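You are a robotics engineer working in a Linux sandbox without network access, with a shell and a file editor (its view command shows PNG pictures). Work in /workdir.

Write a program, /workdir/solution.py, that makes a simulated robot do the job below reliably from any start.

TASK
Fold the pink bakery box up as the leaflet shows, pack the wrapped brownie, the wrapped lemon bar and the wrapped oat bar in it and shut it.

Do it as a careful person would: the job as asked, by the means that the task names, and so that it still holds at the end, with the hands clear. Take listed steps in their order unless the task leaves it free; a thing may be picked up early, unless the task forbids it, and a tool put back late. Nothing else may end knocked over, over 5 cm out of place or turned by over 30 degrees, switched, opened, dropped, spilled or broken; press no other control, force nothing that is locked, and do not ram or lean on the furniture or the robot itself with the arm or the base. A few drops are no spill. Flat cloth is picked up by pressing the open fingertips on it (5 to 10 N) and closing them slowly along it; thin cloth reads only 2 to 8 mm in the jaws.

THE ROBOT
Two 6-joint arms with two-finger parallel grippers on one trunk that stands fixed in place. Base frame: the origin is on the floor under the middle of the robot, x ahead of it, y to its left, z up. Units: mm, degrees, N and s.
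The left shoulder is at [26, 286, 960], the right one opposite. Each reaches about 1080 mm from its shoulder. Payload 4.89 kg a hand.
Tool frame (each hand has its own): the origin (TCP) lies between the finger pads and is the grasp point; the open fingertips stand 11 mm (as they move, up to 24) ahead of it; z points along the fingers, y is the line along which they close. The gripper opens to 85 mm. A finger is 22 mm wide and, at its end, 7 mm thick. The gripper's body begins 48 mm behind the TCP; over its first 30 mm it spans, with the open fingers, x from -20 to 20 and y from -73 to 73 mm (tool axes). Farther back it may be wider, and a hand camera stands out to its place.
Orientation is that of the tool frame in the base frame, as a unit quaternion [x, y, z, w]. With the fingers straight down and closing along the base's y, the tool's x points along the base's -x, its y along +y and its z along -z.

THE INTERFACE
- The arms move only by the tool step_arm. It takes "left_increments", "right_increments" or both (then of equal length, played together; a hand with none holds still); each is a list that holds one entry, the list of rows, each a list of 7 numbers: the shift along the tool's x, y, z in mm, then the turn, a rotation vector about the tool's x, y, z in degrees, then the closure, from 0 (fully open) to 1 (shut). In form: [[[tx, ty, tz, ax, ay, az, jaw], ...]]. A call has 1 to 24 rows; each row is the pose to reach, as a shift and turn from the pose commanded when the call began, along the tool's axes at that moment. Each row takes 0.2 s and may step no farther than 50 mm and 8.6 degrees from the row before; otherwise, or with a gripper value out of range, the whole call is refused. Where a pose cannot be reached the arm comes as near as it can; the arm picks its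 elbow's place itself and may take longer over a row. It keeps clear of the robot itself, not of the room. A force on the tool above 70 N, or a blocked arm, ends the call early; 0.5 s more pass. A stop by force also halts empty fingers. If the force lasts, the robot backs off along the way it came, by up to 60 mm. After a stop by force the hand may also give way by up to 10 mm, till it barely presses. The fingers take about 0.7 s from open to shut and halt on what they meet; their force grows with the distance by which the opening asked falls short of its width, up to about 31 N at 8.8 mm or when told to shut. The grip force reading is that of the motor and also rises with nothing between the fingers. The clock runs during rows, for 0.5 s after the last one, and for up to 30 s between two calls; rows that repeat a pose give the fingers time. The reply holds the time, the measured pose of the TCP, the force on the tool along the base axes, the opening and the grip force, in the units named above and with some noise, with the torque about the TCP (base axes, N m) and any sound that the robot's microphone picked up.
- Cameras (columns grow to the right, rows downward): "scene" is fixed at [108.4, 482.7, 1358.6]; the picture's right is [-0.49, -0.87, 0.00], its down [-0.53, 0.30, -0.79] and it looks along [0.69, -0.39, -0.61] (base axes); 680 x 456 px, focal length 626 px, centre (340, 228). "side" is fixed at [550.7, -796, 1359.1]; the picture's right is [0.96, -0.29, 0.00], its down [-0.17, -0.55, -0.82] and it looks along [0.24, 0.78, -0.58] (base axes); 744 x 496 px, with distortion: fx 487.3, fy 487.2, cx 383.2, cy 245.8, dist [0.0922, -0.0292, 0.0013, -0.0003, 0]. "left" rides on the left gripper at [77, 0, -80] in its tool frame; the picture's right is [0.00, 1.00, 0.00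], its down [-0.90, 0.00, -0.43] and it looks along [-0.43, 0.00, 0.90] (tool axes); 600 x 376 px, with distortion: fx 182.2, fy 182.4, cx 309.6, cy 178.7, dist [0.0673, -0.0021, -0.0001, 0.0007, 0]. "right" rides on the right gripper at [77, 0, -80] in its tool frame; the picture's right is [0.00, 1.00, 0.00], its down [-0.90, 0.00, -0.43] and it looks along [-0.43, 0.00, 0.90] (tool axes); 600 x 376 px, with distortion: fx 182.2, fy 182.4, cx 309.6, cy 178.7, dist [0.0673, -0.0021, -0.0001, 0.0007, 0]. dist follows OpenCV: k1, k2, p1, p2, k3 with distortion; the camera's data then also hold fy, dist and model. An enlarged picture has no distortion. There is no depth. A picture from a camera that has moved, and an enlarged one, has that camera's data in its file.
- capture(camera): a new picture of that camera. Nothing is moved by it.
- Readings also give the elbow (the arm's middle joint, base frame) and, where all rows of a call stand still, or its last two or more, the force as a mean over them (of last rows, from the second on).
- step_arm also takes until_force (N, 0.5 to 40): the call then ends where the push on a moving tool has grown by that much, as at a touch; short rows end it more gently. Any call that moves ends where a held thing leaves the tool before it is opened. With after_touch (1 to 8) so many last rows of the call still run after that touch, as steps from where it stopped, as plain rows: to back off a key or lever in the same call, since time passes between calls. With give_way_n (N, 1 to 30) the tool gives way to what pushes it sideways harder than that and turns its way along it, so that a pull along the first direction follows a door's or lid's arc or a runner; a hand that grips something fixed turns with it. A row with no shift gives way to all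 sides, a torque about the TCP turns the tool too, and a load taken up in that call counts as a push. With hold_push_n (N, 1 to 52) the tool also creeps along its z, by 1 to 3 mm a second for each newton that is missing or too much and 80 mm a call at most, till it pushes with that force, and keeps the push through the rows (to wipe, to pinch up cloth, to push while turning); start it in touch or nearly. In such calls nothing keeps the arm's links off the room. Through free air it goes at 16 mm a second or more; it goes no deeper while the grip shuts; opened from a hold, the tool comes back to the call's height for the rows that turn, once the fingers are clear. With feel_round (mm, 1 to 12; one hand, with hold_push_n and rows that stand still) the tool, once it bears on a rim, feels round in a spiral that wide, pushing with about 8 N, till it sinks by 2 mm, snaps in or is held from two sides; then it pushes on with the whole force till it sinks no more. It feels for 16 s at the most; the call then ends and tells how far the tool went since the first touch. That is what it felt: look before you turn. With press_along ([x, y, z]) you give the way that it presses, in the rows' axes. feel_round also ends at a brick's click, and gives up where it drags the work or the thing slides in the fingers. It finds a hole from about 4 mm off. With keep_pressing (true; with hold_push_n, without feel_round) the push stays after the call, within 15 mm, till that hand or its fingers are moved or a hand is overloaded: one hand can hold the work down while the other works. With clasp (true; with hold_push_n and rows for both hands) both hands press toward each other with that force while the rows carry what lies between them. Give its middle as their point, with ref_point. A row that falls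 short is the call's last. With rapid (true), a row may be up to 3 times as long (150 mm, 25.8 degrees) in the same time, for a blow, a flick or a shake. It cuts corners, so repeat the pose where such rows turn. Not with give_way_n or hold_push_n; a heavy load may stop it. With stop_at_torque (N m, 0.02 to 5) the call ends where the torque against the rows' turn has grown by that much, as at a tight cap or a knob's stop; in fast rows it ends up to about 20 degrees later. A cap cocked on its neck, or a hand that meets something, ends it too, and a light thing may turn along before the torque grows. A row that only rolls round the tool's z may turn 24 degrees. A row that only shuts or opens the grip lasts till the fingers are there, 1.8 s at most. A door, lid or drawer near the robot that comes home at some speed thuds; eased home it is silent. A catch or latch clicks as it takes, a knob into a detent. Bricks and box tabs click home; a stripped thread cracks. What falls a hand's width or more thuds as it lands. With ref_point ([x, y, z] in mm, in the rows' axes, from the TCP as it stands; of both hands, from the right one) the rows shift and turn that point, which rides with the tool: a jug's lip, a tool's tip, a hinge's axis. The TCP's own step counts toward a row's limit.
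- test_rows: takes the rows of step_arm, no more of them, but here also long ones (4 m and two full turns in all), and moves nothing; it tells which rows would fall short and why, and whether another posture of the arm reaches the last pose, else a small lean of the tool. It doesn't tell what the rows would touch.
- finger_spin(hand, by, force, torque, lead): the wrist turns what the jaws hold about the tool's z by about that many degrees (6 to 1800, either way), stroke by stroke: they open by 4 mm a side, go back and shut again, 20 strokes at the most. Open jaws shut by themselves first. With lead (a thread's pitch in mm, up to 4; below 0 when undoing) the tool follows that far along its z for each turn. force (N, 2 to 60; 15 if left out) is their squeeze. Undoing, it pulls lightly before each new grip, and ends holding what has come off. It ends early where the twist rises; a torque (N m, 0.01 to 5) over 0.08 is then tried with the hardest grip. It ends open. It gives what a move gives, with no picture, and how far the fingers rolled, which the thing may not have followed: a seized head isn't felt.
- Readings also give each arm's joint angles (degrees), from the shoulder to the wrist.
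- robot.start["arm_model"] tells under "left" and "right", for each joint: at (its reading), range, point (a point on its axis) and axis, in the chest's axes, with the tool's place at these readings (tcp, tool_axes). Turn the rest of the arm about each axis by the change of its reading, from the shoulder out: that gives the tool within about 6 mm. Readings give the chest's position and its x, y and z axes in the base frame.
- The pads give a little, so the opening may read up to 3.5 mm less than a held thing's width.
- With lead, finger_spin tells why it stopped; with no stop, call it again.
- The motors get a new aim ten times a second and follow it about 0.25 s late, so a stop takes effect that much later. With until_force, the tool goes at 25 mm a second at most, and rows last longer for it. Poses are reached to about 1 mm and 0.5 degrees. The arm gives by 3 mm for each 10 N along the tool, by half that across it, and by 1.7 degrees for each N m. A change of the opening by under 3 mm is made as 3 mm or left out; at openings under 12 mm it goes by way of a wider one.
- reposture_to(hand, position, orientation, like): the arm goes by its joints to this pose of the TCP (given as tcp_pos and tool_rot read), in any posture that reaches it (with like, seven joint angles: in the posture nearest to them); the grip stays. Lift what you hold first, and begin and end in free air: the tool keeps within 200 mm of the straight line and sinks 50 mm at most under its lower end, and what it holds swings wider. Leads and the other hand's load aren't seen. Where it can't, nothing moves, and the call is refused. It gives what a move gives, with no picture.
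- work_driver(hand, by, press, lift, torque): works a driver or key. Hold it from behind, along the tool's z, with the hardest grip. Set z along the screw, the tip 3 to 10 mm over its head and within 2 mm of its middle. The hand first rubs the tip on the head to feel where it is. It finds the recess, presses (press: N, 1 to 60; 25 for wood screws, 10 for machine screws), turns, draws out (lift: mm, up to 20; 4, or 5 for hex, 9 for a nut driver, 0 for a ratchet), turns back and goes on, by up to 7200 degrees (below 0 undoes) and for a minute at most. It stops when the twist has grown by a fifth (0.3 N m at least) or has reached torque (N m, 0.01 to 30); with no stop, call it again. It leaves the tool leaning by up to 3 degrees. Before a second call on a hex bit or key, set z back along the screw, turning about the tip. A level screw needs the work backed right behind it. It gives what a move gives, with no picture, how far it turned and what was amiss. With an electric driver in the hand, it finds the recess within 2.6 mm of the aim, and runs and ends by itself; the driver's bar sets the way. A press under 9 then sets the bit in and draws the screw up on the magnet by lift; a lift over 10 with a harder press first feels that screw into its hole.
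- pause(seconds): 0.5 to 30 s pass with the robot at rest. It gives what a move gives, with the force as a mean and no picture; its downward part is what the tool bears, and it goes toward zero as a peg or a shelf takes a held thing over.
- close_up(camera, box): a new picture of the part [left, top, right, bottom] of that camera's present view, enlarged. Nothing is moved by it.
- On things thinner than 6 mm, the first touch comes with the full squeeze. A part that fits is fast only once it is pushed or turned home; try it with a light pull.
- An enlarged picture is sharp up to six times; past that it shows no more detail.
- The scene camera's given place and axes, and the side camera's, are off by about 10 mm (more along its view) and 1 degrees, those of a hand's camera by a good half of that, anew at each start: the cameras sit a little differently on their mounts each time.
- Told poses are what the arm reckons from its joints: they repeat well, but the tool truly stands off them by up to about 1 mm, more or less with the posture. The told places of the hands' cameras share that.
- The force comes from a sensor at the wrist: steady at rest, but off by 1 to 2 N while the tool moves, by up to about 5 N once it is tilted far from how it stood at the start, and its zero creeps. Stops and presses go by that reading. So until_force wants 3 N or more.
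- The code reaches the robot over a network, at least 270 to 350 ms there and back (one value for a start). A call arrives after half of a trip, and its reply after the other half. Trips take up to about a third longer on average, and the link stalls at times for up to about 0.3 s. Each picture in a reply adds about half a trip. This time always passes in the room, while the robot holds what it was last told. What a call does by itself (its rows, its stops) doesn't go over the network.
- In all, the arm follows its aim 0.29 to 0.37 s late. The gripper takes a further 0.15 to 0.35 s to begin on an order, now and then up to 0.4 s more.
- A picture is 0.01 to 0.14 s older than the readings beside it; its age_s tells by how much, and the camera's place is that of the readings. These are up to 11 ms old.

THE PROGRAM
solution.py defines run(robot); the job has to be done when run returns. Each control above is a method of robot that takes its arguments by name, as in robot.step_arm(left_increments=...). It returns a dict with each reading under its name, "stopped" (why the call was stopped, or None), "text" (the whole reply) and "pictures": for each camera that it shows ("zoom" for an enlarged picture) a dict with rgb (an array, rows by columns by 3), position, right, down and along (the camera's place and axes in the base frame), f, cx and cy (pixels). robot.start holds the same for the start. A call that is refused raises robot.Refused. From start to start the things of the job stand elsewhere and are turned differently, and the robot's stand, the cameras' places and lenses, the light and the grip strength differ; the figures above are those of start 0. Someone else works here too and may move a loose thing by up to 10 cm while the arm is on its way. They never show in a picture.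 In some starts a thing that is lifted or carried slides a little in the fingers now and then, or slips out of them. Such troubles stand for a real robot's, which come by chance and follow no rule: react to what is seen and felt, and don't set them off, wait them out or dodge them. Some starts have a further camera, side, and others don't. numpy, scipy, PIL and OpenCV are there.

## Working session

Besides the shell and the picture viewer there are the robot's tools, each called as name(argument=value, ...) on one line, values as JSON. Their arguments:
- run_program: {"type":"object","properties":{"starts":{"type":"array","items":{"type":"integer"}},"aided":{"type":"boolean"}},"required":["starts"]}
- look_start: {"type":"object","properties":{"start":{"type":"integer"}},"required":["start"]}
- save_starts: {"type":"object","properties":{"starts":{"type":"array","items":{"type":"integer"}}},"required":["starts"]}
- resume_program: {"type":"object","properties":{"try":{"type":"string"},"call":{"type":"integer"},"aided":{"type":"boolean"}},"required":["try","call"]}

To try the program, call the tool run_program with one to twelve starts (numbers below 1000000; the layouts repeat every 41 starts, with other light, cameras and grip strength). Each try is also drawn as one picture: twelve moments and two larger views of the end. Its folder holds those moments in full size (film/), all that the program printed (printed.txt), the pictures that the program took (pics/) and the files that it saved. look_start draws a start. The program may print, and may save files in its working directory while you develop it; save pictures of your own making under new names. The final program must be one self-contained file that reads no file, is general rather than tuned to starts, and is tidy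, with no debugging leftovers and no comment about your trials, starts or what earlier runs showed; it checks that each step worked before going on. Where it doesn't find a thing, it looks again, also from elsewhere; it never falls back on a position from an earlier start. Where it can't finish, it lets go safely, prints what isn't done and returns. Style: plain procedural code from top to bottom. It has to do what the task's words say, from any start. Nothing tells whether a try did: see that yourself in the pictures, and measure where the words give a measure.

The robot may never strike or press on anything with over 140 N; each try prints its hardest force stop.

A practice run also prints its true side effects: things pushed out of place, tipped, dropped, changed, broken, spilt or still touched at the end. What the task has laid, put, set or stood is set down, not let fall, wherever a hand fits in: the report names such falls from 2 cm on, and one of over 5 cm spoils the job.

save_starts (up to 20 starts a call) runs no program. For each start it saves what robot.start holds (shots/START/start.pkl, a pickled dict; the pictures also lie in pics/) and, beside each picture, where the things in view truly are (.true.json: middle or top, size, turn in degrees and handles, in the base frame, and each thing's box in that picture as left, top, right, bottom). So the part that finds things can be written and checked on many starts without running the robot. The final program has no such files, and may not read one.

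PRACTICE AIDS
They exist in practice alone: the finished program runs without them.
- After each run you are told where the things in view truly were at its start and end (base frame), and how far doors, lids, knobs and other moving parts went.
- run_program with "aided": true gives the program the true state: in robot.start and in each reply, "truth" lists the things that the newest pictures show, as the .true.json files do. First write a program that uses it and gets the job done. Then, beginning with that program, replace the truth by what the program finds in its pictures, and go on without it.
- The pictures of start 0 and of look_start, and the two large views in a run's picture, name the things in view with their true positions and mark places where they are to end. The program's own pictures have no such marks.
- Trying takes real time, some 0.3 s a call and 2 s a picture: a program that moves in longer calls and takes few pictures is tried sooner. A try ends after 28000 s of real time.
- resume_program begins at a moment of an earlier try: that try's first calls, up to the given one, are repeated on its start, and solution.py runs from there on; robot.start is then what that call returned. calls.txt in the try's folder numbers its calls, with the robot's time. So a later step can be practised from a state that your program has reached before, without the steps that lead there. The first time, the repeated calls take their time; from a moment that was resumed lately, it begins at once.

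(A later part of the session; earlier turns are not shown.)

run_program(starts=[14,7,12,31,35,0,9,24], aided=true)

```text
start 14: the program ran to its end; ended at 673 s after 242 calls; force stops 0; side effects: none; picture: runs/029_start14/film.png
truly, at the start (base frame, mm): pink bakery box middle [758.0, -124.0, 741.0], turned 4.0 degrees; wrapped brownie middle [796.0, -482.0, 749.0], turned -5.0 degrees; pink bakery box inside top [758.0, -122.0, 743.0], turned 4.0 degrees; wrapped lemon bar middle [932.0, -378.0, 749.0], turned 97.0 degrees; wrapped oat bar middle [790.0, 288.0, 749.0], turned 134.0 degrees; pink bakery box left lid wing middle [633.0, 92.0, 741.0], turned to 0.0 degrees (shut 90.0, open 0.0); pink bakery box lid middle [741.0, 97.0, 741.0], turned to 0.0 degrees (shut 90.0, open 0.0); pink bakery box left back ear middle [632.0, -21.0, 741.0], turned to 0.0 degrees (shut 90.0, open 0.0); pink bakery box lid flap middle [733.0, 200.0, 741.0], turned to 0.0 degrees (shut 90.0, open 0.0); pink bakery box back wall middle [749.0, -11.0, 741.0], turned to -0.0 degrees (shut 90.0, open 0.0); pink bakery box left front ear middle [649.0, -245.0, 741.0], turned to -0.0 degrees (shut 90.0, open 0.0); pink bakery box right lid wing middle [848.0, 108.0, 741.0], turned to 0.0 degrees (shut 90.0, open 0.0); pink bakery box inner wall middle [772.0, -296.0, 741.0], turned to -0.0 degrees (shut 90.0, open 0.0); pink bakery box left side middle [640.0, -133.0, 741.0], turned to 0.0 degrees (shut 90.0, open 0.0); pink bakery box wall top middle [769.0, -267.0, 741.0], turned to -0.0 degrees (shut 90.0, open 0.0); pink bakery box right back ear middle [867.0, -3.0, 741.0], turned to 0.0 degrees (shut 90.0, open 0.0)
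truly, at the end (base frame, mm): pink bakery box middle [699.0, -142.0, 742.0], turned -3.0 degrees; wrapped brownie middle [796.0, -482.0, 749.0], turned -5.0 degrees; pink bakery box inside top [699.0, -141.0, 743.0], turned -3.0 degrees; wrapped lemon bar middle [932.0, -378.0, 749.0], turned 97.0 degrees; wrapped oat bar middle [823.0, 316.0, 749.0], turned 134.0 degrees; pink bakery box right back ear middle [765.0, -59.0, 768.0], turned to 83.6 degrees (shut 90.0, open 0.0); pink bakery box left back ear middle [640.0, -54.0, 768.0], turned to 84.4 degrees (shut 90.0, open 0.0); pink bakery box right side middle [790.0, -146.0, 768.0], turned to 89.2 degrees (shut 90.0, open 0.0); pink bakery box wall top middle [695.0, -226.0, 795.0], turned to 89.0 degrees (shut 90.0, open 0.0); pink bakery box back wall middle [704.0, -29.0, 742.0], turned to 0.0 degrees (shut 90.0, open 0.0); pink bakery box left side middle [607.0, -138.0, 768.0], turned to 89.1 degrees (shut 90.0, open 0.0); pink bakery box inner wall middle [695.0, -222.0, 769.0], turned to 90.2 degrees (shut 90.0, open 0.0); pink bakery box front wall middle [695.0, -229.0, 768.0], turned to 89.5 degrees (shut 90.0, open 0.0); pink bakery box lid flap middle [713.0, 180.0, 749.0], turned to 21.1 degrees (shut 90.0, open 0.0); pink bakery box right front ear middle [757.0, -229.0, 768.0], turned to 89.6 degrees (shut 90.0, open 0.0); pink bakery box left front ear middle [632.0, -223.0, 768.0], turned to 89.6 degrees (shut 90.0, open 0.0)
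truly, parts that move: pink bakery box left lid wing turns from 90 (shut) to 0 (open) degrees: 0 at the start, 0 to 0.1 on the way, 0.1 at the end; pink bakery box lid turns from 90 (shut) to 0 (open) degrees: 0 at the start, -0.3 to 1.5 on the way, -0 at the end; pink bakery box left back ear turns from 90 (shut) to 0 (open) degrees: 0 at the start, -2.8 to 145.6 on the way, 84.4 at the end; pink bakery box lid flap turns from 90 (shut) to 0 (open) degrees: 0 at the start, 0 to 43.9 on the way, 21.1 at the end; pink bakery box back wall turns from 90 (shut) to 0 (open) degrees: -0 at the start, -1.3 to 0.6 on the way, 0 at the end; pink bakery box left front ear turns from 90 (shut) to 0 (open) degrees: -0 at the start, -2.8 to 144.4 on the way, 89.6 at the end; pink bakery box right lid wing turns from 90 (shut) to 0 (open) degrees: 0 at the start, 0 to 0.1 on the way, 0.1 at the end; pink bakery box inner wall turns from 90 (shut) to 0 (open) degrees: -0 at the start, -0 to 121.6 on the way, 90.2 at the end
three tries failed.
Not done: stand the back wall up, fold the wings, fold the flap, pack the bars, shut the lid

start 7: the program ran to its end; ended at 818 s after 276 calls; force stops 0; side effects: none; picture: runs/029_start7/film.png
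truly, at the start (base frame, mm): pink bakery box middle [785.0, -33.0, 741.0], turned 165.0 degrees; wrapped brownie middle [757.0, -455.0, 749.0], turned 149.0 degrees; pink bakery box inside top [785.0, -34.0, 743.0], turned 165.0 degrees; wrapped lemon bar middle [1036.0, -387.0, 749.0], turned -22.0 degrees; wrapped oat bar middle [858.0, 234.0, 749.0], turned 22.0 degrees; pink bakery box right front ear middle [699.0, 106.0, 741.0], turned to -0.0 degrees (shut 90.0, open 0.0); pink bakery box right side middle [671.0, -3.0, 741.0], turned to -0.0 degrees (shut 90.0, open 0.0); pink bakery box right back ear middle [643.0, -112.0, 741.0], turned to 0.0 degrees (shut 90.0, open 0.0); pink bakery box lid flap middle [704.0, -347.0, 741.0], turned to 0.0 degrees (shut 90.0, open 0.0); pink bakery box front wall middle [814.0, 77.0, 741.0], turned to -0.0 degrees (shut 90.0, open 0.0); pink bakery box right lid wing middle [625.0, -223.0, 741.0], turned to 0.0 degrees (shut 90.0, open 0.0); pink bakery box wall top middle [821.0, 106.0, 741.0], turned to -0.0 degrees (shut 90.0, open 0.0); pink bakery box inner wall middle [828.0, 134.0, 741.0], turned to -0.0 degrees (shut 90.0, open 0.0); pink bakery box lid middle [730.0, -247.0, 741.0], turned to 0.0 degrees (shut 90.0, open 0.0); pink bakery box back wall middle [757.0, -142.0, 741.0], turned to -0.0 degrees (shut 90.0, open 0.0); pink bakery box left lid wing middle [833.0, -277.0, 741.0], turned to 0.0 degrees (shut 90.0, open 0.0)
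truly, at the end (base frame, mm): pink bakery box middle [710.0, 107.0, 742.0], turned -179.0 degrees; wrapped brownie middle [757.0, -455.0, 749.0], turned 149.0 degrees; pink bakery box inside top [710.0, 106.0, 743.0], turned -179.0 degrees; wrapped lemon bar middle [937.0, -390.0, 749.0], turned -22.0 degrees; wrapped oat bar middle [930.0, 315.0, 749.0], turned 30.0 degrees; pink bakery box left back ear middle [778.0, 22.0, 772.0], turned to 82.2 degrees (shut 90.0, open 0.0); pink bakery box right back ear middle [645.0, 20.0, 772.0], turned to 84.1 degrees (shut 90.0, open 0.0); pink bakery box left side middle [805.0, 110.0, 768.0], turned to 82.4 degrees (shut 90.0, open 0.0); pink bakery box inner wall middle [707.0, 204.0, 797.0], turned to 69.1 degrees (shut 90.0, open 0.0); pink bakery box right side middle [614.0, 105.0, 768.0], turned to 80.6 degrees (shut 90.0, open 0.0); pink bakery box back wall middle [713.0, -6.0, 742.0], turned to -0.0 degrees (shut 90.0, open 0.0); pink bakery box left front ear middle [774.0, 195.0, 772.0], turned to 83.8 degrees (shut 90.0, open 0.0); pink bakery box lid flap middle [718.0, -217.0, 742.0], turned to 0.3 degrees (shut 90.0, open 0.0); pink bakery box wall top middle [707.0, 229.0, 785.0], turned to 42.4 degrees (shut 90.0, open 0.0); pink bakery box right front ear middle [641.0, 192.0, 772.0], turned to 84.4 degrees (shut 90.0, open 0.0); pink bakery box front wall middle [707.0, 212.0, 762.0], turned to 48.9 degrees (shut 90.0, open 0.0)
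truly, parts that move: pink bakery box right front ear turns from 90 (shut) to 0 (open) degrees: -0 at the start, -0.7 to 145 on the way, 84.4 at the end; pink bakery box right side turns from 90 (shut) to 0 (open) degrees: -0 at the start, -1.6 to 134.5 on the way, 80.6 at the end; pink bakery box right back ear turns from 90 (shut) to 0 (open) degrees: 0 at the start, -0.6 to 145.1 on the way, 84.1 at the end; pink bakery box lid flap turns from 90 (shut) to 0 (open) degrees: 0 at the start, 0 to 0.3 on the way, 0.3 at the end; pink bakery box front wall turns from 90 (shut) to 0 (open) degrees: -0 at the start, -0.1 to 91.8 on the way, 48.9 at the end; pink bakery box right lid wing turns from 90 (shut) to 0 (open) degrees: 0 at the start, 0 to 0 on the way, 0 at the end; pink bakery box wall top turns from 90 (shut) to 0 (open) degrees: -0 at the start, -0 to 76.7 on the way, 42.4 at the end; pink bakery box inner wall turns from 90 (shut) to 0 (open) degrees: -0 at the start, -0 to 120.5 on the way, 69.1 at the end
three tries failed.
Not done: lock the front wall, stand the back wall up, fold the wings, fold the flap, pack the bars, shut the lid

start 12: the program ran to its end; ended at 758 s after 269 calls; force stops 0; side effects: none; picture: runs/029_start12/film.png
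truly, at the start (base frame, mm): pink bakery box middle [778.0, -126.0, 741.0], turned 17.0 degrees; wrapped brownie middle [710.0, -490.0, 749.0], turned -121.0 degrees; pink bakery box inside top [778.0, -125.0, 743.0], turned 17.0 degrees; wrapped lemon bar middle [963.0, -353.0, 749.0], turned -37.0 degrees; wrapped oat bar middle [694.0, 325.0, 749.0], turned -61.0 degrees; pink bakery box left lid wing middle [609.0, 57.0, 741.0], turned to 0.0 degrees (shut 90.0, open 0.0); pink bakery box lid flap middle [682.0, 184.0, 741.0], turned to 0.0 degrees (shut 90.0, open 0.0); pink bakery box lid middle [713.0, 85.0, 741.0], turned to 0.0 degrees (shut 90.0, open 0.0); pink bakery box left back ear middle [632.0, -54.0, 741.0], turned to 0.0 degrees (shut 90.0, open 0.0); pink bakery box left front ear middle [699.0, -269.0, 741.0], turned to -0.0 degrees (shut 90.0, open 0.0); pink bakery box back wall middle [745.0, -18.0, 741.0], turned to -0.0 degrees (shut 90.0, open 0.0); pink bakery box right lid wing middle [815.0, 120.0, 741.0], turned to 0.0 degrees (shut 90.0, open 0.0); pink bakery box inner wall middle [830.0, -291.0, 741.0], turned to -0.0 degrees (shut 90.0, open 0.0); pink bakery box wall top middle [821.0, -263.0, 741.0], turned to -0.0 degrees (shut 90.0, open 0.0); pink bakery box front wall middle [812.0, -234.0, 741.0], turned to -0.0 degrees (shut 90.0, open 0.0)
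truly, at the end (base frame, mm): pink bakery box middle [713.0, -140.0, 742.0], turned -1.0 degrees; wrapped brownie middle [710.0, -490.0, 749.0], turned -121.0 degrees; pink bakery box inside top [713.0, -138.0, 743.0], turned -1.0 degrees; wrapped lemon bar middle [932.0, -363.0, 749.0], turned -36.0 degrees; wrapped oat bar middle [693.0, 353.0, 749.0], turned -60.0 degrees; pink bakery box right back ear middle [777.0, -54.0, 768.0], turned to 83.5 degrees (shut 90.0, open 0.0); pink bakery box left back ear middle [652.0, -53.0, 768.0], turned to 83.5 degrees (shut 90.0, open 0.0); pink bakery box right side middle [805.0, -141.0, 768.0], turned to 89.1 degrees (shut 90.0, open 0.0); pink bakery box wall top middle [712.0, -224.0, 795.0], turned to 89.0 degrees (shut 90.0, open 0.0); pink bakery box left side middle [621.0, -139.0, 768.0], turned to 89.1 degrees (shut 90.0, open 0.0); pink bakery box back wall middle [715.0, -27.0, 742.0], turned to 0.0 degrees (shut 90.0, open 0.0); pink bakery box inner wall middle [712.0, -220.0, 769.0], turned to 90.2 degrees (shut 90.0, open 0.0); pink bakery box front wall middle [712.0, -227.0, 768.0], turned to 89.5 degrees (shut 90.0, open 0.0); pink bakery box right front ear middle [775.0, -224.0, 768.0], turned to 89.6 degrees (shut 90.0, open 0.0); pink bakery box lid flap middle [717.0, 183.0, 749.0], turned to 19.8 degrees (shut 90.0, open 0.0); pink bakery box left front ear middle [650.0, -223.0, 768.0], turned to 89.6 degrees (shut 90.0, open 0.0)
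truly, parts that move: pink bakery box left lid wing turns from 90 (shut) to 0 (open) degrees: 0 at the start, 0 to 0.1 on the way, 0.1 at the end; pink bakery box lid flap turns from 90 (shut) to 0 (open) degrees: 0 at the start, 0 to 41.4 on the way, 19.8 at the end; pink bakery box lid turns from 90 (shut) to 0 (open) degrees: 0 at the start, 0 to 1.6 on the way, -0 at the end; pink bakery box left back ear turns from 90 (shut) to 0 (open) degrees: 0 at the start, -2.2 to 144 on the way, 83.5 at the end; pink bakery box left front ear turns from 90 (shut) to 0 (open) degrees: -0 at the start, -2.2 to 143.8 on the way, 89.6 at the end; pink bakery box back wall turns from 90 (shut) to 0 (open) degrees: -0 at the start, -0.9 to 0.7 on the way, 0 at the end; pink bakery box right lid wing turns from 90 (shut) to 0 (open) degrees: 0 at the start, 0 to 0.1 on the way, 0.1 at the end; pink bakery box inner wall turns from 90 (shut) to 0 (open) degrees: -0 at the start, -0 to 121.3 on the way, 90.2 at the end
three tries failed.
Not done: stand the back wall up, fold the wings, fold the flap, pack the bars, shut the lid

start 31: the program ran to its end; ended at 716 s after 266 calls; force stops 0; side effects: none; picture: runs/029_start31/film.png
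truly, at the start (base frame, mm): pink bakery box middle [714.0, 223.0, 741.0], turned -136.0 degrees; wrapped brownie middle [762.0, -187.0, 749.0], turned 15.0 degrees; pink bakery box inside top [716.0, 222.0, 743.0], turned -136.0 degrees; wrapped lemon bar middle [866.0, -200.0, 749.0], turned 79.0 degrees; wrapped oat bar middle [672.0, 522.0, 749.0], turned 140.0 degrees; pink bakery box inner wall middle [594.0, 346.0, 741.0], turned to -0.0 degrees (shut 90.0, open 0.0); pink bakery box wall top middle [614.0, 325.0, 741.0], turned to -0.0 degrees (shut 90.0, open 0.0); pink bakery box front wall middle [635.0, 304.0, 741.0], turned to -0.0 degrees (shut 90.0, open 0.0); pink bakery box left front ear middle [720.0, 386.0, 741.0], turned to -0.0 degrees (shut 90.0, open 0.0); pink bakery box right back ear middle [709.0, 60.0, 741.0], turned to 0.0 degrees (shut 90.0, open 0.0); pink bakery box right front ear middle [551.0, 221.0, 741.0], turned to -0.0 degrees (shut 90.0, open 0.0); pink bakery box right side middle [630.0, 140.0, 741.0], turned to 0.0 degrees (shut 90.0, open 0.0); pink bakery box right lid wing middle [795.0, -13.0, 741.0], turned to 0.0 degrees (shut 90.0, open 0.0); pink bakery box left side middle [799.0, 306.0, 741.0], turned to 0.0 degrees (shut 90.0, open 0.0); pink bakery box back wall middle [794.0, 142.0, 741.0], turned to -0.0 degrees (shut 90.0, open 0.0); pink bakery box lid middle [869.0, 65.0, 741.0], turned to 0.0 degrees (shut 90.0, open 0.0)
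truly, at the end (base frame, mm): pink bakery box middle [697.0, 135.0, 742.0], turned -177.0 degrees; wrapped brownie middle [787.0, -321.0, 749.0], turned 16.0 degrees; pink bakery box inside top [697.0, 134.0, 743.0], turned -177.0 degrees; wrapped lemon bar middle [905.0, -243.0, 749.0], turned 80.0 degrees; wrapped oat bar middle [672.0, 522.0, 749.0], turned 140.0 degrees; pink bakery box left back ear middle [765.0, 52.0, 769.0], turned to 83.2 degrees (shut 90.0, open 0.0); pink bakery box right back ear middle [639.0, 45.0, 769.0], turned to 82.9 degrees (shut 90.0, open 0.0); pink bakery box left side middle [789.0, 141.0, 768.0], turned to 88.7 degrees (shut 90.0, open 0.0); pink bakery box wall top middle [692.0, 219.0, 795.0], turned to 80.6 degrees (shut 90.0, open 0.0); pink bakery box back wall middle [703.0, 22.0, 741.0], turned to -0.0 degrees (shut 90.0, open 0.0); pink bakery box right side middle [605.0, 130.0, 768.0], turned to 88.7 degrees (shut 90.0, open 0.0); pink bakery box inner wall middle [692.0, 215.0, 770.0], turned to 98.5 degrees (shut 90.0, open 0.0); pink bakery box front wall middle [692.0, 222.0, 768.0], turned to 89.5 degrees (shut 90.0, open 0.0); pink bakery box left front ear middle [755.0, 222.0, 769.0], turned to 89.6 degrees (shut 90.0, open 0.0); pink bakery box lid flap middle [716.0, -188.0, 749.0], turned to 19.2 degrees (shut 90.0, open 0.0); pink bakery box right front ear middle [629.0, 215.0, 769.0], turned to 89.6 degrees (shut 90.0, open 0.0)
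truly, parts that move: pink bakery box inner wall turns from 90 (shut) to 0 (open) degrees: -0 at the start, -0 to 121.5 on the way, 98.5 at the end; pink bakery box wall top turns from 90 (shut) to 0 (open) degrees: -0 at the start, -0 to 80.7 on the way, 80.6 at the end; pink bakery box front wall turns from 90 (shut) to 0 (open) degrees: -0 at the start, -0.1 to 91.8 on the way, 89.5 at the end; pink bakery box left front ear turns from 90 (shut) to 0 (open) degrees: -0 at the start, -6.5 to 144.3 on the way, 89.6 at the end; pink bakery box right back ear turns from 90 (shut) to 0 (open) degrees: 0 at the start, -4.2 to 143.1 on the way, 82.9 at the end; pink bakery box right front ear turns from 90 (shut) to 0 (open) degrees: -0 at the start, -4.2 to 142.1 on the way, 89.6 at the end; pink bakery box right side turns from 90 (shut) to 0 (open) degrees: 0 at the start, 0 to 136.7 on the way, 88.7 at the end; pink bakery box right lid wing turns from 90 (shut) to 0 (open) degrees: 0 at the start, 0 to 0.1 on the way, 0.1 at the end
three tries failed.
Not done: stand the back wall up, fold the wings, fold the flap, pack the bars, shut the lid

start 35: the program ran to its end; ended at 779 s after 296 calls; force stops 0; side effects: none; picture: runs/029_start35/film.png
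truly, at the start (base frame, mm): pink bakery box middle [796.0, -126.0, 741.0], turned 52.0 degrees; wrapped brownie middle [672.0, -328.0, 749.0], turned 165.0 degrees; pink bakery box inside top [794.0, -125.0, 743.0], turned 52.0 degrees; wrapped lemon bar middle [824.0, -406.0, 749.0], turned 100.0 degrees; wrapped oat bar middle [883.0, 229.0, 749.0], turned 130.0 degrees; pink bakery box lid flap middle [539.0, 73.0, 741.0], turned to -0.0 degrees (shut 90.0, open 0.0); pink bakery box right lid wing middle [684.0, 96.0, 741.0], turned to 0.0 degrees (shut 90.0, open 0.0); pink bakery box lid middle [621.0, 9.0, 741.0], turned to -0.0 degrees (shut 90.0, open 0.0); pink bakery box left lid wing middle [552.0, -74.0, 741.0], turned to 0.0 degrees (shut 90.0, open 0.0); pink bakery box left side middle [724.0, -220.0, 741.0], turned to 0.0 degrees (shut 90.0, open 0.0); pink bakery box back wall middle [706.0, -57.0, 741.0], turned to -0.0 degrees (shut 90.0, open 0.0); pink bakery box right back ear middle [779.0, 36.0, 741.0], turned to 0.0 degrees (shut 90.0, open 0.0); pink bakery box left front ear middle [813.0, -288.0, 741.0], turned to -0.0 degrees (shut 90.0, open 0.0); pink bakery box left back ear middle [635.0, -151.0, 741.0], turned to 0.0 degrees (shut 90.0, open 0.0)
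truly, at the end (base frame, mm): pink bakery box middle [705.0, -120.0, 742.0], turned 2.0 degrees; wrapped brownie middle [671.0, -389.0, 749.0], turned 164.0 degrees; pink bakery box inside top [705.0, -118.0, 743.0], turned 2.0 degrees; wrapped lemon bar middle [824.0, -406.0, 749.0], turned 100.0 degrees; wrapped oat bar middle [904.0, 235.0, 749.0], turned 132.0 degrees; pink bakery box right back ear middle [765.0, -33.0, 768.0], turned to 87.3 degrees (shut 90.0, open 0.0); pink bakery box wall top middle [707.0, -203.0, 795.0], turned to 89.2 degrees (shut 90.0, open 0.0); pink bakery box right side middle [797.0, -117.0, 768.0], turned to 89.2 degrees (shut 90.0, open 0.0); pink bakery box left back ear middle [640.0, -34.0, 768.0], turned to 82.3 degrees (shut 90.0, open 0.0); pink bakery box left side middle [613.0, -122.0, 768.0], turned to 89.2 degrees (shut 90.0, open 0.0); pink bakery box inner wall middle [707.0, -199.0, 768.0], turned to 90.0 degrees (shut 90.0, open 0.0); pink bakery box back wall middle [702.0, -6.0, 741.0], turned to -0.0 degrees (shut 90.0, open 0.0); pink bakery box front wall middle [707.0, -206.0, 768.0], turned to 89.5 degrees (shut 90.0, open 0.0); pink bakery box right front ear middle [770.0, -201.0, 768.0], turned to 89.6 degrees (shut 90.0, open 0.0); pink bakery box lid flap middle [697.0, 204.0, 747.0], turned to 14.0 degrees (shut 90.0, open 0.0); pink bakery box left front ear middle [645.0, -205.0, 768.0], turned to 89.6 degrees (shut 90.0, open 0.0)
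truly, parts that move: pink bakery box lid flap turns from 90 (shut) to 0 (open) degrees: -0 at the start, -0 to 42.4 on the way, 14 at the end; pink bakery box right lid wing turns from 90 (shut) to 0 (open) degrees: 0 at the start, 0 to 0.1 on the way, 0.1 at the end; pink bakery box lid turns from 90 (shut) to 0 (open) degrees: -0 at the start, -0.5 to 1.3 on the way, 0 at the end; pink bakery box left lid wing turns from 90 (shut) to 0 (open) degrees: 0 at the start, 0 to 0.1 on the way, 0.1 at the end; pink bakery box left side turns from 90 (shut) to 0 (open) degrees: 0 at the start, 0 to 137.3 on the way, 89.2 at the end; pink bakery box back wall turns from 90 (shut) to 0 (open) degrees: -0 at the start, -1.6 to 0.4 on the way, -0 at the end; pink bakery box right back ear turns from 90 (shut) to 0 (open) degrees: 0 at the start, -4.4 to 149.9 on the way, 87.3 at the end; pink bakery box left front ear turns from 90 (shut) to 0 (open) degrees: -0 at the start, -5.5 to 143.1 on the way, 89.6 at the end
three tries failed.
Not done: stand the back wall up, fold the wings, fold the flap, pack the bars, shut the lid

start 0: the program ran to its end; ended at 175 s after 86 calls; force stops 0; side effects: none; picture: runs/029_start0/film.png
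truly, at the start (base frame, mm): pink bakery box middle [765.0, -92.0, 741.0], turned 25.0 degrees; wrapped brownie middle [887.0, -337.0, 749.0], turned 168.0 degrees; pink bakery box inside top [764.0, -90.0, 743.0], turned 25.0 degrees; wrapped lemon bar middle [777.0, -425.0, 749.0], turned 30.0 degrees; wrapped oat bar middle [876.0, 420.0, 749.0], turned -9.0 degrees; pink bakery box lid middle [670.0, 108.0, 741.0], turned to 0.0 degrees (shut 90.0, open 0.0); pink bakery box lid flap middle [626.0, 202.0, 741.0], turned to 0.0 degrees (shut 90.0, open 0.0); pink bakery box right lid wing middle [766.0, 157.0, 741.0], turned to 0.0 degrees (shut 90.0, open 0.0); pink bakery box left lid wing middle [571.0, 65.0, 741.0], turned to 0.0 degrees (shut 90.0, open 0.0); pink bakery box back wall middle [716.0, 11.0, 741.0], turned to -0.0 degrees (shut 90.0, open 0.0); pink bakery box right back ear middle [823.0, 60.0, 741.0], turned to 0.0 degrees (shut 90.0, open 0.0); pink bakery box left back ear middle [610.0, -40.0, 741.0], turned to 0.0 degrees (shut 90.0, open 0.0); pink bakery box right side middle [871.0, -42.0, 741.0], turned to 0.0 degrees (shut 90.0, open 0.0); pink bakery box left side middle [658.0, -142.0, 741.0], turned to 0.0 degrees (shut 90.0, open 0.0); pink bakery box left front ear middle [706.0, -244.0, 741.0], turned to -0.0 degrees (shut 90.0, open 0.0); pink bakery box front wall middle [813.0, -194.0, 741.0], turned to -0.0 degrees (shut 90.0, open 0.0)
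truly, at the end (base frame, mm): pink bakery box middle [713.0, -105.0, 742.0], turned 3.0 degrees; wrapped brownie middle [887.0, -347.0, 749.0], turned 168.0 degrees; pink bakery box inside top [713.0, -103.0, 743.0], turned 3.0 degrees; wrapped lemon bar middle [777.0, -425.0, 749.0], turned 30.0 degrees; wrapped oat bar middle [876.0, 420.0, 749.0], turned -9.0 degrees; pink bakery box back wall middle [706.0, 8.0, 742.0], turned to -0.0 degrees (shut 90.0, open 0.0); pink bakery box lid flap middle [693.0, 219.0, 742.0], turned to 0.1 degrees (shut 90.0, open 0.0); pink bakery box right side middle [831.0, -98.0, 742.0], turned to 0.0 degrees (shut 90.0, open 0.0); pink bakery box right back ear middle [824.0, 14.0, 742.0], turned to 0.0 degrees (shut 90.0, open 0.0); pink bakery box left side middle [595.0, -112.0, 742.0], turned to 0.0 degrees (shut 90.0, open 0.0); pink bakery box left back ear middle [588.0, 0.0, 742.0], turned to 0.0 degrees (shut 90.0, open 0.0); pink bakery box front wall middle [719.0, -218.0, 742.0], turned to 0.0 degrees (shut 90.0, open 0.0); pink bakery box lid middle [699.0, 116.0, 741.0], turned to 0.0 degrees (shut 90.0, open 0.0); pink bakery box wall top middle [721.0, -248.0, 742.0], turned to -0.0 degrees (shut 90.0, open 0.0); pink bakery box right front ear middle [837.0, -210.0, 742.0], turned to 0.0 degrees (shut 90.0, open 0.0); pink bakery box right lid wing middle [807.0, 126.0, 742.0], turned to 0.1 degrees (shut 90.0, open 0.0)
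truly, parts that move: pink bakery box lid turns from 90 (shut) to 0 (open) degrees: 0 at the start, 0 to 0 on the way, 0 at the end; pink bakery box lid flap turns from 90 (shut) to 0 (open) degrees: 0 at the start, 0 to 0.1 on the way, 0.1 at the end; pink bakery box right lid wing turns from 90 (shut) to 0 (open) degrees: 0 at the start, 0 to 0.1 on the way, 0.1 at the end; pink bakery box left lid wing turns from 90 (shut) to 0 (open) degrees: 0 at the start, 0 to 0.1 on the way, 0.1 at the end; pink bakery box back wall turns from 90 (shut) to 0 (open) degrees: -0 at the start, -0 to -0 on the way, -0 at the end; pink bakery box right back ear turns from 90 (shut) to 0 (open) degrees: 0 at the start, 0 to 0 on the way, 0 at the end; pink bakery box left back ear turns from 90 (shut) to 0 (open) degrees: 0 at the start, 0 to 0 on the way, 0 at the end; pink bakery box right side turns from 90 (shut) to 0 (open) degrees: 0 at the start, 0 to 0 on the way, 0 at the end
the box could not be slid within reach of both arms.
Not done: find the things and make room, fold the sides, fold the ears, lock the front wall, stand the back wall up, fold the wings, fold the flap, pack the bars, shut the lid

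start 9: the program ran to its end; ended at 925 s after 342 calls; force stops 0; side effects: none; picture: runs/029_start9/film.png
truly, at the start (base frame, mm): pink bakery box middle [840.0, -107.0, 741.0], turned 165.0 degrees; wrapped brownie middle [641.0, -441.0, 749.0], turned 75.0 degrees; pink bakery box inside top [840.0, -108.0, 743.0], turned 165.0 degrees; wrapped lemon bar middle [884.0, -519.0, 749.0], turned -136.0 degrees; wrapped oat bar middle [697.0, 299.0, 749.0], turned 121.0 degrees; pink bakery box right front ear middle [755.0, 32.0, 741.0], turned to -0.0 degrees (shut 90.0, open 0.0); pink bakery box right side middle [726.0, -76.0, 741.0], turned to 0.0 degrees (shut 90.0, open 0.0); pink bakery box right lid wing middle [678.0, -296.0, 741.0], turned to 0.0 degrees (shut 90.0, open 0.0); pink bakery box lid flap middle [756.0, -420.0, 741.0], turned to 0.0 degrees (shut 90.0, open 0.0); pink bakery box right back ear middle [697.0, -185.0, 741.0], turned to 0.0 degrees (shut 90.0, open 0.0); pink bakery box lid middle [783.0, -320.0, 741.0], turned to 0.0 degrees (shut 90.0, open 0.0); pink bakery box front wall middle [869.0, 3.0, 741.0], turned to -0.0 degrees (shut 90.0, open 0.0)
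truly, at the end (base frame, mm): pink bakery box middle [677.0, 110.0, 742.0], turned -171.0 degrees; wrapped brownie middle [654.0, -477.0, 749.0], turned 68.0 degrees; pink bakery box inside top [677.0, 108.0, 743.0], turned -171.0 degrees; wrapped lemon bar middle [884.0, -519.0, 749.0], turned -136.0 degrees; wrapped oat bar middle [698.0, 413.0, 749.0], turned 122.0 degrees; pink bakery box lid flap middle [728.0, -211.0, 742.0], turned to 0.2 degrees (shut 90.0, open 0.0); pink bakery box inner wall middle [661.0, 210.0, 795.0], turned to 72.1 degrees (shut 90.0, open 0.0); pink bakery box left side middle [771.0, 125.0, 768.0], turned to 81.6 degrees (shut 90.0, open 0.0); pink bakery box left back ear middle [757.0, 34.0, 772.0], turned to 81.2 degrees (shut 90.0, open 0.0); pink bakery box right lid wing middle [606.0, -129.0, 742.0], turned to 0.1 degrees (shut 90.0, open 0.0); pink bakery box left front ear middle [729.0, 206.0, 772.0], turned to 83.5 degrees (shut 90.0, open 0.0); pink bakery box wall top middle [658.0, 234.0, 782.0], turned to 41.1 degrees (shut 90.0, open 0.0); pink bakery box right back ear middle [625.0, 16.0, 772.0], turned to 86.3 degrees (shut 90.0, open 0.0); pink bakery box right front ear middle [598.0, 183.0, 772.0], turned to 87.9 degrees (shut 90.0, open 0.0); pink bakery box right side middle [583.0, 95.0, 768.0], turned to 81.5 degrees (shut 90.0, open 0.0); pink bakery box lid middle [712.0, -109.0, 741.0], turned to 0.0 degrees (shut 90.0, open 0.0)
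truly, parts that move: pink bakery box right front ear turns from 90 (shut) to 0 (open) degrees: -0 at the start, -4.1 to 150.2 on the way, 87.9 at the end; pink bakery box right side turns from 90 (shut) to 0 (open) degrees: 0 at the start, 0 to 136.6 on the way, 81.5 at the end; pink bakery box right lid wing turns from 90 (shut) to 0 (open) degrees: 0 at the start, 0 to 0.1 on the way, 0.1 at the end; pink bakery box lid flap turns from 90 (shut) to 0 (open) degrees: 0 at the start, 0 to 0.2 on the way, 0.2 at the end; pink bakery box right back ear turns from 90 (shut) to 0 (open) degrees: 0 at the start, -4 to 148.9 on the way, 86.3 at the end; pink bakery box lid turns from 90 (shut) to 0 (open) degrees: 0 at the start, -0.3 to 0.1 on the way, 0 at the end; pink bakery box front wall turns from 90 (shut) to 0 (open) degrees: -0 at the start, -0 to 91.6 on the way, 44 at the end; pink bakery box back wall turns from 90 (shut) to 0 (open) degrees: -0 at the start, -1.3 to 1.7 on the way, -0 at the end
a bar was not where it had been seen.
a bar was not where it had been seen.
a bar was not where it had been seen.
a bar was not where it had been seen.
three tries failed.
Not done: lock the front wall, stand the back wall up, fold the wings, fold the flap, pack the bars, shut the lid

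start 24: the program ran to its end; ended at 1356 s after 563 calls; force stops 0; side effects: none; picture: runs/029_start24/film.png
truly, at the start (base frame, mm): pink bakery box middle [774.0, -93.0, 741.0], turned 10.0 degrees; wrapped brownie middle [736.0, -413.0, 749.0], turned 174.0 degrees; pink bakery box inside top [774.0, -91.0, 743.0], turned 10.0 degrees; wrapped lemon bar middle [913.0, -370.0, 749.0], turned -176.0 degrees; wrapped oat bar middle [994.0, 361.0, 749.0], turned 56.0 degrees; pink bakery box left lid wing middle [631.0, 111.0, 741.0], turned to 0.0 degrees (shut 90.0, open 0.0); pink bakery box left back ear middle [639.0, -1.0, 741.0], turned to 0.0 degrees (shut 90.0, open 0.0); pink bakery box lid middle [737.0, 126.0, 741.0], turned to 0.0 degrees (shut 90.0, open 0.0); pink bakery box left front ear middle [677.0, -223.0, 741.0], turned to -0.0 degrees (shut 90.0, open 0.0); pink bakery box lid flap middle [720.0, 228.0, 741.0], turned to 0.0 degrees (shut 90.0, open 0.0); pink bakery box back wall middle [755.0, 19.0, 741.0], turned to -0.0 degrees (shut 90.0, open 0.0); pink bakery box left side middle [658.0, -112.0, 741.0], turned to 0.0 degrees (shut 90.0, open 0.0); pink bakery box right lid wing middle [843.0, 147.0, 741.0], turned to 0.0 degrees (shut 90.0, open 0.0); pink bakery box inner wall middle [803.0, -263.0, 741.0], turned to -0.0 degrees (shut 90.0, open 0.0); pink bakery box wall top middle [798.0, -234.0, 741.0], turned to -0.0 degrees (shut 90.0, open 0.0); pink bakery box front wall middle [793.0, -204.0, 741.0], turned to -0.0 degrees (shut 90.0, open 0.0)
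truly, at the end (base frame, mm): pink bakery box middle [685.0, -103.0, 742.0], turned -6.0 degrees; wrapped brownie middle [736.0, -413.0, 749.0], turned 174.0 degrees; pink bakery box inside top [686.0, -102.0, 743.0], turned -6.0 degrees; wrapped lemon bar middle [913.0, -370.0, 749.0], turned -176.0 degrees; wrapped oat bar middle [932.0, 361.0, 749.0], turned 56.0 degrees; pink bakery box lid flap middle [718.0, 220.0, 742.0], turned to 0.2 degrees (shut 90.0, open 0.0); pink bakery box right back ear middle [760.0, -23.0, 772.0], turned to 82.5 degrees (shut 90.0, open 0.0); pink bakery box left back ear middle [628.0, -10.0, 772.0], turned to 83.2 degrees (shut 90.0, open 0.0); pink bakery box back wall middle [697.0, 9.0, 741.0], turned to -0.0 degrees (shut 90.0, open 0.0); pink bakery box right side middle [780.0, -113.0, 768.0], turned to 82.1 degrees (shut 90.0, open 0.0); pink bakery box left side middle [590.0, -94.0, 768.0], turned to 80.9 degrees (shut 90.0, open 0.0); pink bakery box lid middle [708.0, 117.0, 741.0], turned to 0.0 degrees (shut 90.0, open 0.0); pink bakery box left lid wing middle [601.0, 131.0, 742.0], turned to 0.0 degrees (shut 90.0, open 0.0); pink bakery box right lid wing middle [815.0, 109.0, 742.0], turned to 0.7 degrees (shut 90.0, open 0.0); pink bakery box inner wall middle [675.0, -207.0, 794.0], turned to 70.2 degrees (shut 90.0, open 0.0); pink bakery box right front ear middle [743.0, -196.0, 772.0], turned to 83.7 degrees (shut 90.0, open 0.0)
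truly, parts that move: pink bakery box left lid wing turns from 90 (shut) to 0 (open) degrees: 0 at the start, 0 to 0.1 on the way, 0 at the end; pink bakery box left back ear turns from 90 (shut) to 0 (open) degrees: 0 at the start, -2.3 to 143.8 on the way, 83.2 at the end; pink bakery box lid turns from 90 (shut) to 0 (open) degrees: 0 at the start, -0.1 to 0.1 on the way, 0 at the end; pink bakery box left front ear turns from 90 (shut) to 0 (open) degrees: -0 at the start, -2.4 to 144.3 on the way, 84.1 at the end; pink bakery box lid flap turns from 90 (shut) to 0 (open) degrees: 0 at the start, 0 to 0.2 on the way, 0.2 at the end; pink bakery box back wall turns from 90 (shut) to 0 (open) degrees: -0 at the start, -0.8 to 1.8 on the way, -0 at the end; pink bakery box left side turns from 90 (shut) to 0 (open) degrees: 0 at the start, 0 to 135.6 on the way, 80.9 at the end; pink bakery box right lid wing turns from 90 (shut) to 0 (open) degrees: 0 at the start, 0 to 0.9 on the way, 0.7 at the end
a pose is out of reach.
the box was not recognised.
Not done: lock the front wall, stand the back wall up, fold the wings, fold the flap, pack the bars, shut the lid
```

```bash
cd /workdir; grep -E "slide|^fit|>>>" runs/029_start0/log.txt | awk '!(/^fit/ && seen[$1]++)' | cut -c1-170 | grep -v "g=60../0.[01] .*g=60../0.[01]" | head -30; echo; for s in 14 7 12 31 35 9 24; do echo "== $s"; sed -n '1,/=== fold_sides/p' runs/029_start$s/log.txt | grep -E "^fit|e=.*slide|slide.*e=" | awk '!(/^fit/ && seen[$1]++)' | cut -c1-150 | tail -n +3; done
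```

```text
fit#[1, 2] q=0.99 [758.3, -90.6, 115.7] err=[-6.7, 1.4, 0.7]  [-0.5, -0.6, 7.7, -0.3, -0.0, -0.2, -0.6, -2.2, -4.6, 0.0, 0.5, -0.1] 
[36 71s slide_box] R[-1.0,0.0,4.2] F=[-3.2,0.6,15.2] g=61.6/5.0 L[0.0,224.8,4.3] F=[-1.3,2.4,14.3] g=61.9/4.6  
[38 77s slide_box] R[-72.5,16.9,3.9] e=[4,-2,0] F=[7.6,-3.3,13.5] g=62.3/3.3 L[40.0,213.1,3.8] F=[-7.4,4.6,14.5] g=62.7/6.1  
fit#[13] q=0.97 [742.6, -102.0, 105.3] err=[-0.4, -0.0, 0.3]   
[45 91s slide_box] R[-0.0,0.0,4.3] F=[-3.1,0.2,15.0] g=61.6/5.0 L[-0.3,224.8,4.1] F=[-2.3,2.7,13.5] g=61.9/4.9  
[47 96s slide_box] R[-50.1,9.8,4.4] e=[3,-1,0] F=[7.8,-1.6,13.0] g=61.6/3.4 L[25.8,221.8,4.0] e=[-3,0,0] F=[-8.5,0.4,14.9] g=62.3/7.0  
fit#[14] q=0.96 [731.4, -104.7, 99.9] err=[-0.6, 0.3, -0.1]   
[54 110s slide_box] R[-0.6,0.1,4.5] F=[-3.6,-0.3,15.7] g=61.6/4.4 L[-0.2,224.9,4.2] F=[-2.8,2.3,14.2] g=62.3/5.1  
[56 114s slide_box] R[-39.1,7.0,4.7] e=[4,0,0] F=[8.6,-0.5,13.7] g=61.2/3.3 L[15.6,225.0,3.7] e=[-4,-1,0] F=[-9.4,1.0,16.2] g=62.7/7.2  
fit#[15] q=0.97 [723.3, -105.5, 96.5] err=[0.3, 0.5, 0.5]   
[63 128s slide_box] R[1.2,-0.1,4.5] F=[-1.1,-1.0,14.6] g=61.6/4.8 L[-0.4,225.0,4.1] F=[-2.1,1.7,14.5] g=61.6/4.5  
[64 130s slide_box] R[-30.4,4.9,4.7] e=[3,0,0] F=[7.8,0.6,15.0] g=61.2/3.4 L[4.0,226.2,3.7] e=[-2,-2,0] F=[-7.5,-4.4,14.1] g=62.7/7.3  
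fit#[16] q=0.95 [716.9, -105.3, 94.8] err=[-0.1, -0.3, -0.2]   
[71 144s slide_box] R[0.5,-0.1,4.5] F=[-4.0,-0.5,14.7] g=61.6/5.0 L[0.2,225.1,4.4] F=[-2.5,2.2,14.4] g=61.6/5.0  
[72 147s slide_box] R[-24.8,2.8,4.7] e=[3,0,0] F=[8.8,0.7,12.9] g=61.2/3.0 L[3.5,225.1,3.7] F=[-6.9,-3.6,14.3] g=62.7/6.9  
fit#[17] q=0.97 [714.2, -105.0, 94.1] err=[0.2, -0.0, 0.1]   
[78 158s slide_box] R[0.5,-0.2,8.4] F=[-0.5,0.4,-0.3] g=60.4/0.2 L[-0.8,225.1,8.9] F=[-0.3,0.6,-0.3] g=60.0/0.1  
[79 160s slide_box] R[0.8,-0.2,4.2] F=[-3.1,-0.8,15.2] g=62.3/4.8 L[-0.4,224.8,4.4] F=[-3.2,1.9,14.5] g=61.6/4.7  
[81 164s slide_box] R[-20.7,2.4,4.5] e=[4,0,0] F=[7.4,0.9,12.0] g=61.6/3.4 L[3.4,225.0,4.1] F=[-5.1,1.0,14.3] g=61.9/4.6  
fit#[18] q=0.98 [712.7, -104.9, 93.5] err=[-0.3, 0.1, 0.5]   
>>> the box could not be slid within reach of both arms.
>>> Not done: find the things and make room, fold the sides, fold the ears, lock the front wall, stand the back wall up, fold the wings, fold the flap, pack the bars, shu

== 14
fit#[13] q=0.91 [699.5, -106.6, 91.0] err=[0.5, -0.6, 0.0]   
== 7
fit#[20] q=0.94 [705.5, 90.9, -89.1] err=[-0.5, -0.1, -0.1]   
== 12
fit#[17] q=0.95 [714.5, -107.7, 95.6] err=[0.5, 0.3, -0.4]   
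[64 138s slide_box] R[-20.7,7.2,4.8] e=[4,-1,1] F=[5.5,0.2,14.0] g=60.4/3.2 L[17.6,229.3,5.2] e=[-2,-2,0] F=[-9.0,-1.6,14.3] g=62.1/7.0  
fit#[18] q=0.93 [710.0, -106.2, 92.6] err=[1.0, -0.2, -0.4]   
== 31
fit#[17] q=0.94 [704.2, 120.5, -82.3] err=[1.2, 0.5, -0.3]   
[66 136s slide_box] L[-7.8,23.5,4.1] e=[3,-2,0] F=[1.1,-8.2,13.9] g=62.0/6.8 R[-43.3,242.2,4.9] e=[4,0,0] F=[7.5,-1.0,16.0] g=61.7/3.8  
fit#[18] q=0.95 [699.3, 102.7, -89.5] err=[1.3, 0.7, -0.5]   
== 35
fit#[17] q=0.95 [727.4, -109.5, 111.5] err=[2.4, 0.5, 0.5]   
[65 132s slide_box] R[-29.0,18.6,5.0] e=[4,-2,0] F=[7.8,-4.2,14.6] g=60.8/3.9 L[68.3,220.7,4.5] F=[-5.3,2.1,13.4] g=61.1/4.6  
fit#[18] q=0.97 [711.9, -108.0, 101.6] err=[2.9, -0.0, 0.6]   
[74 150s slide_box] R[-16.1,10.3,5.5] e=[4,-1,0] F=[7.8,-2.9,11.8] g=60.8/3.8 L[44.9,224.6,4.2] F=[-6.2,-0.2,13.0] g=61.6/5.2  
fit#[19] q=0.94 [704.9, -106.2, 96.2] err=[2.9, -0.2, 0.2]   
[83 167s slide_box] R[-9.2,4.4,5.1] e=[3,-1,0] F=[7.4,-3.1,13.0] g=61.1/4.5 L[30.5,224.2,4.1] F=[-6.4,1.6,14.1] g=61.6/5.8  
fit#[20] q=0.97 [703.9, -105.9, 94.5] err=[2.9, 0.1, 0.5]   
[91 182s slide_box] R[-5.4,2.6,4.9] e=[4,-1,0] F=[8.2,-3.2,14.7] g=61.1/5.5 L[24.6,225.7,4.1] F=[-6.2,0.2,12.4] g=61.1/4.1  
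fit#[21] q=0.95 [702.6, -105.2, 93.8] err=[2.6, 0.8, -0.2]   
== 9
fit#[51] q=0.92 [716.8, 73.2, -90.5] err=[0.8, -1.8, -0.5]   
[139 245s slide_box] L[-21.3,-39.8,3.7] e=[2,2,0] F=[3.0,5.4,15.3] g=62.0/3.3 R[-18.2,184.9,3.2] e=[2,2,-1] F=[2.6,7.2,15.0] g=63.2/5.5  
fit#[52] q=0.93 [697.9, 106.4, -89.4] err=[0.9, -1.6, -0.4]   
== 24
fit#[21] q=0.94 [703.0, -105.1, 92.1] err=[1.0, 0.9, 0.1]   
```

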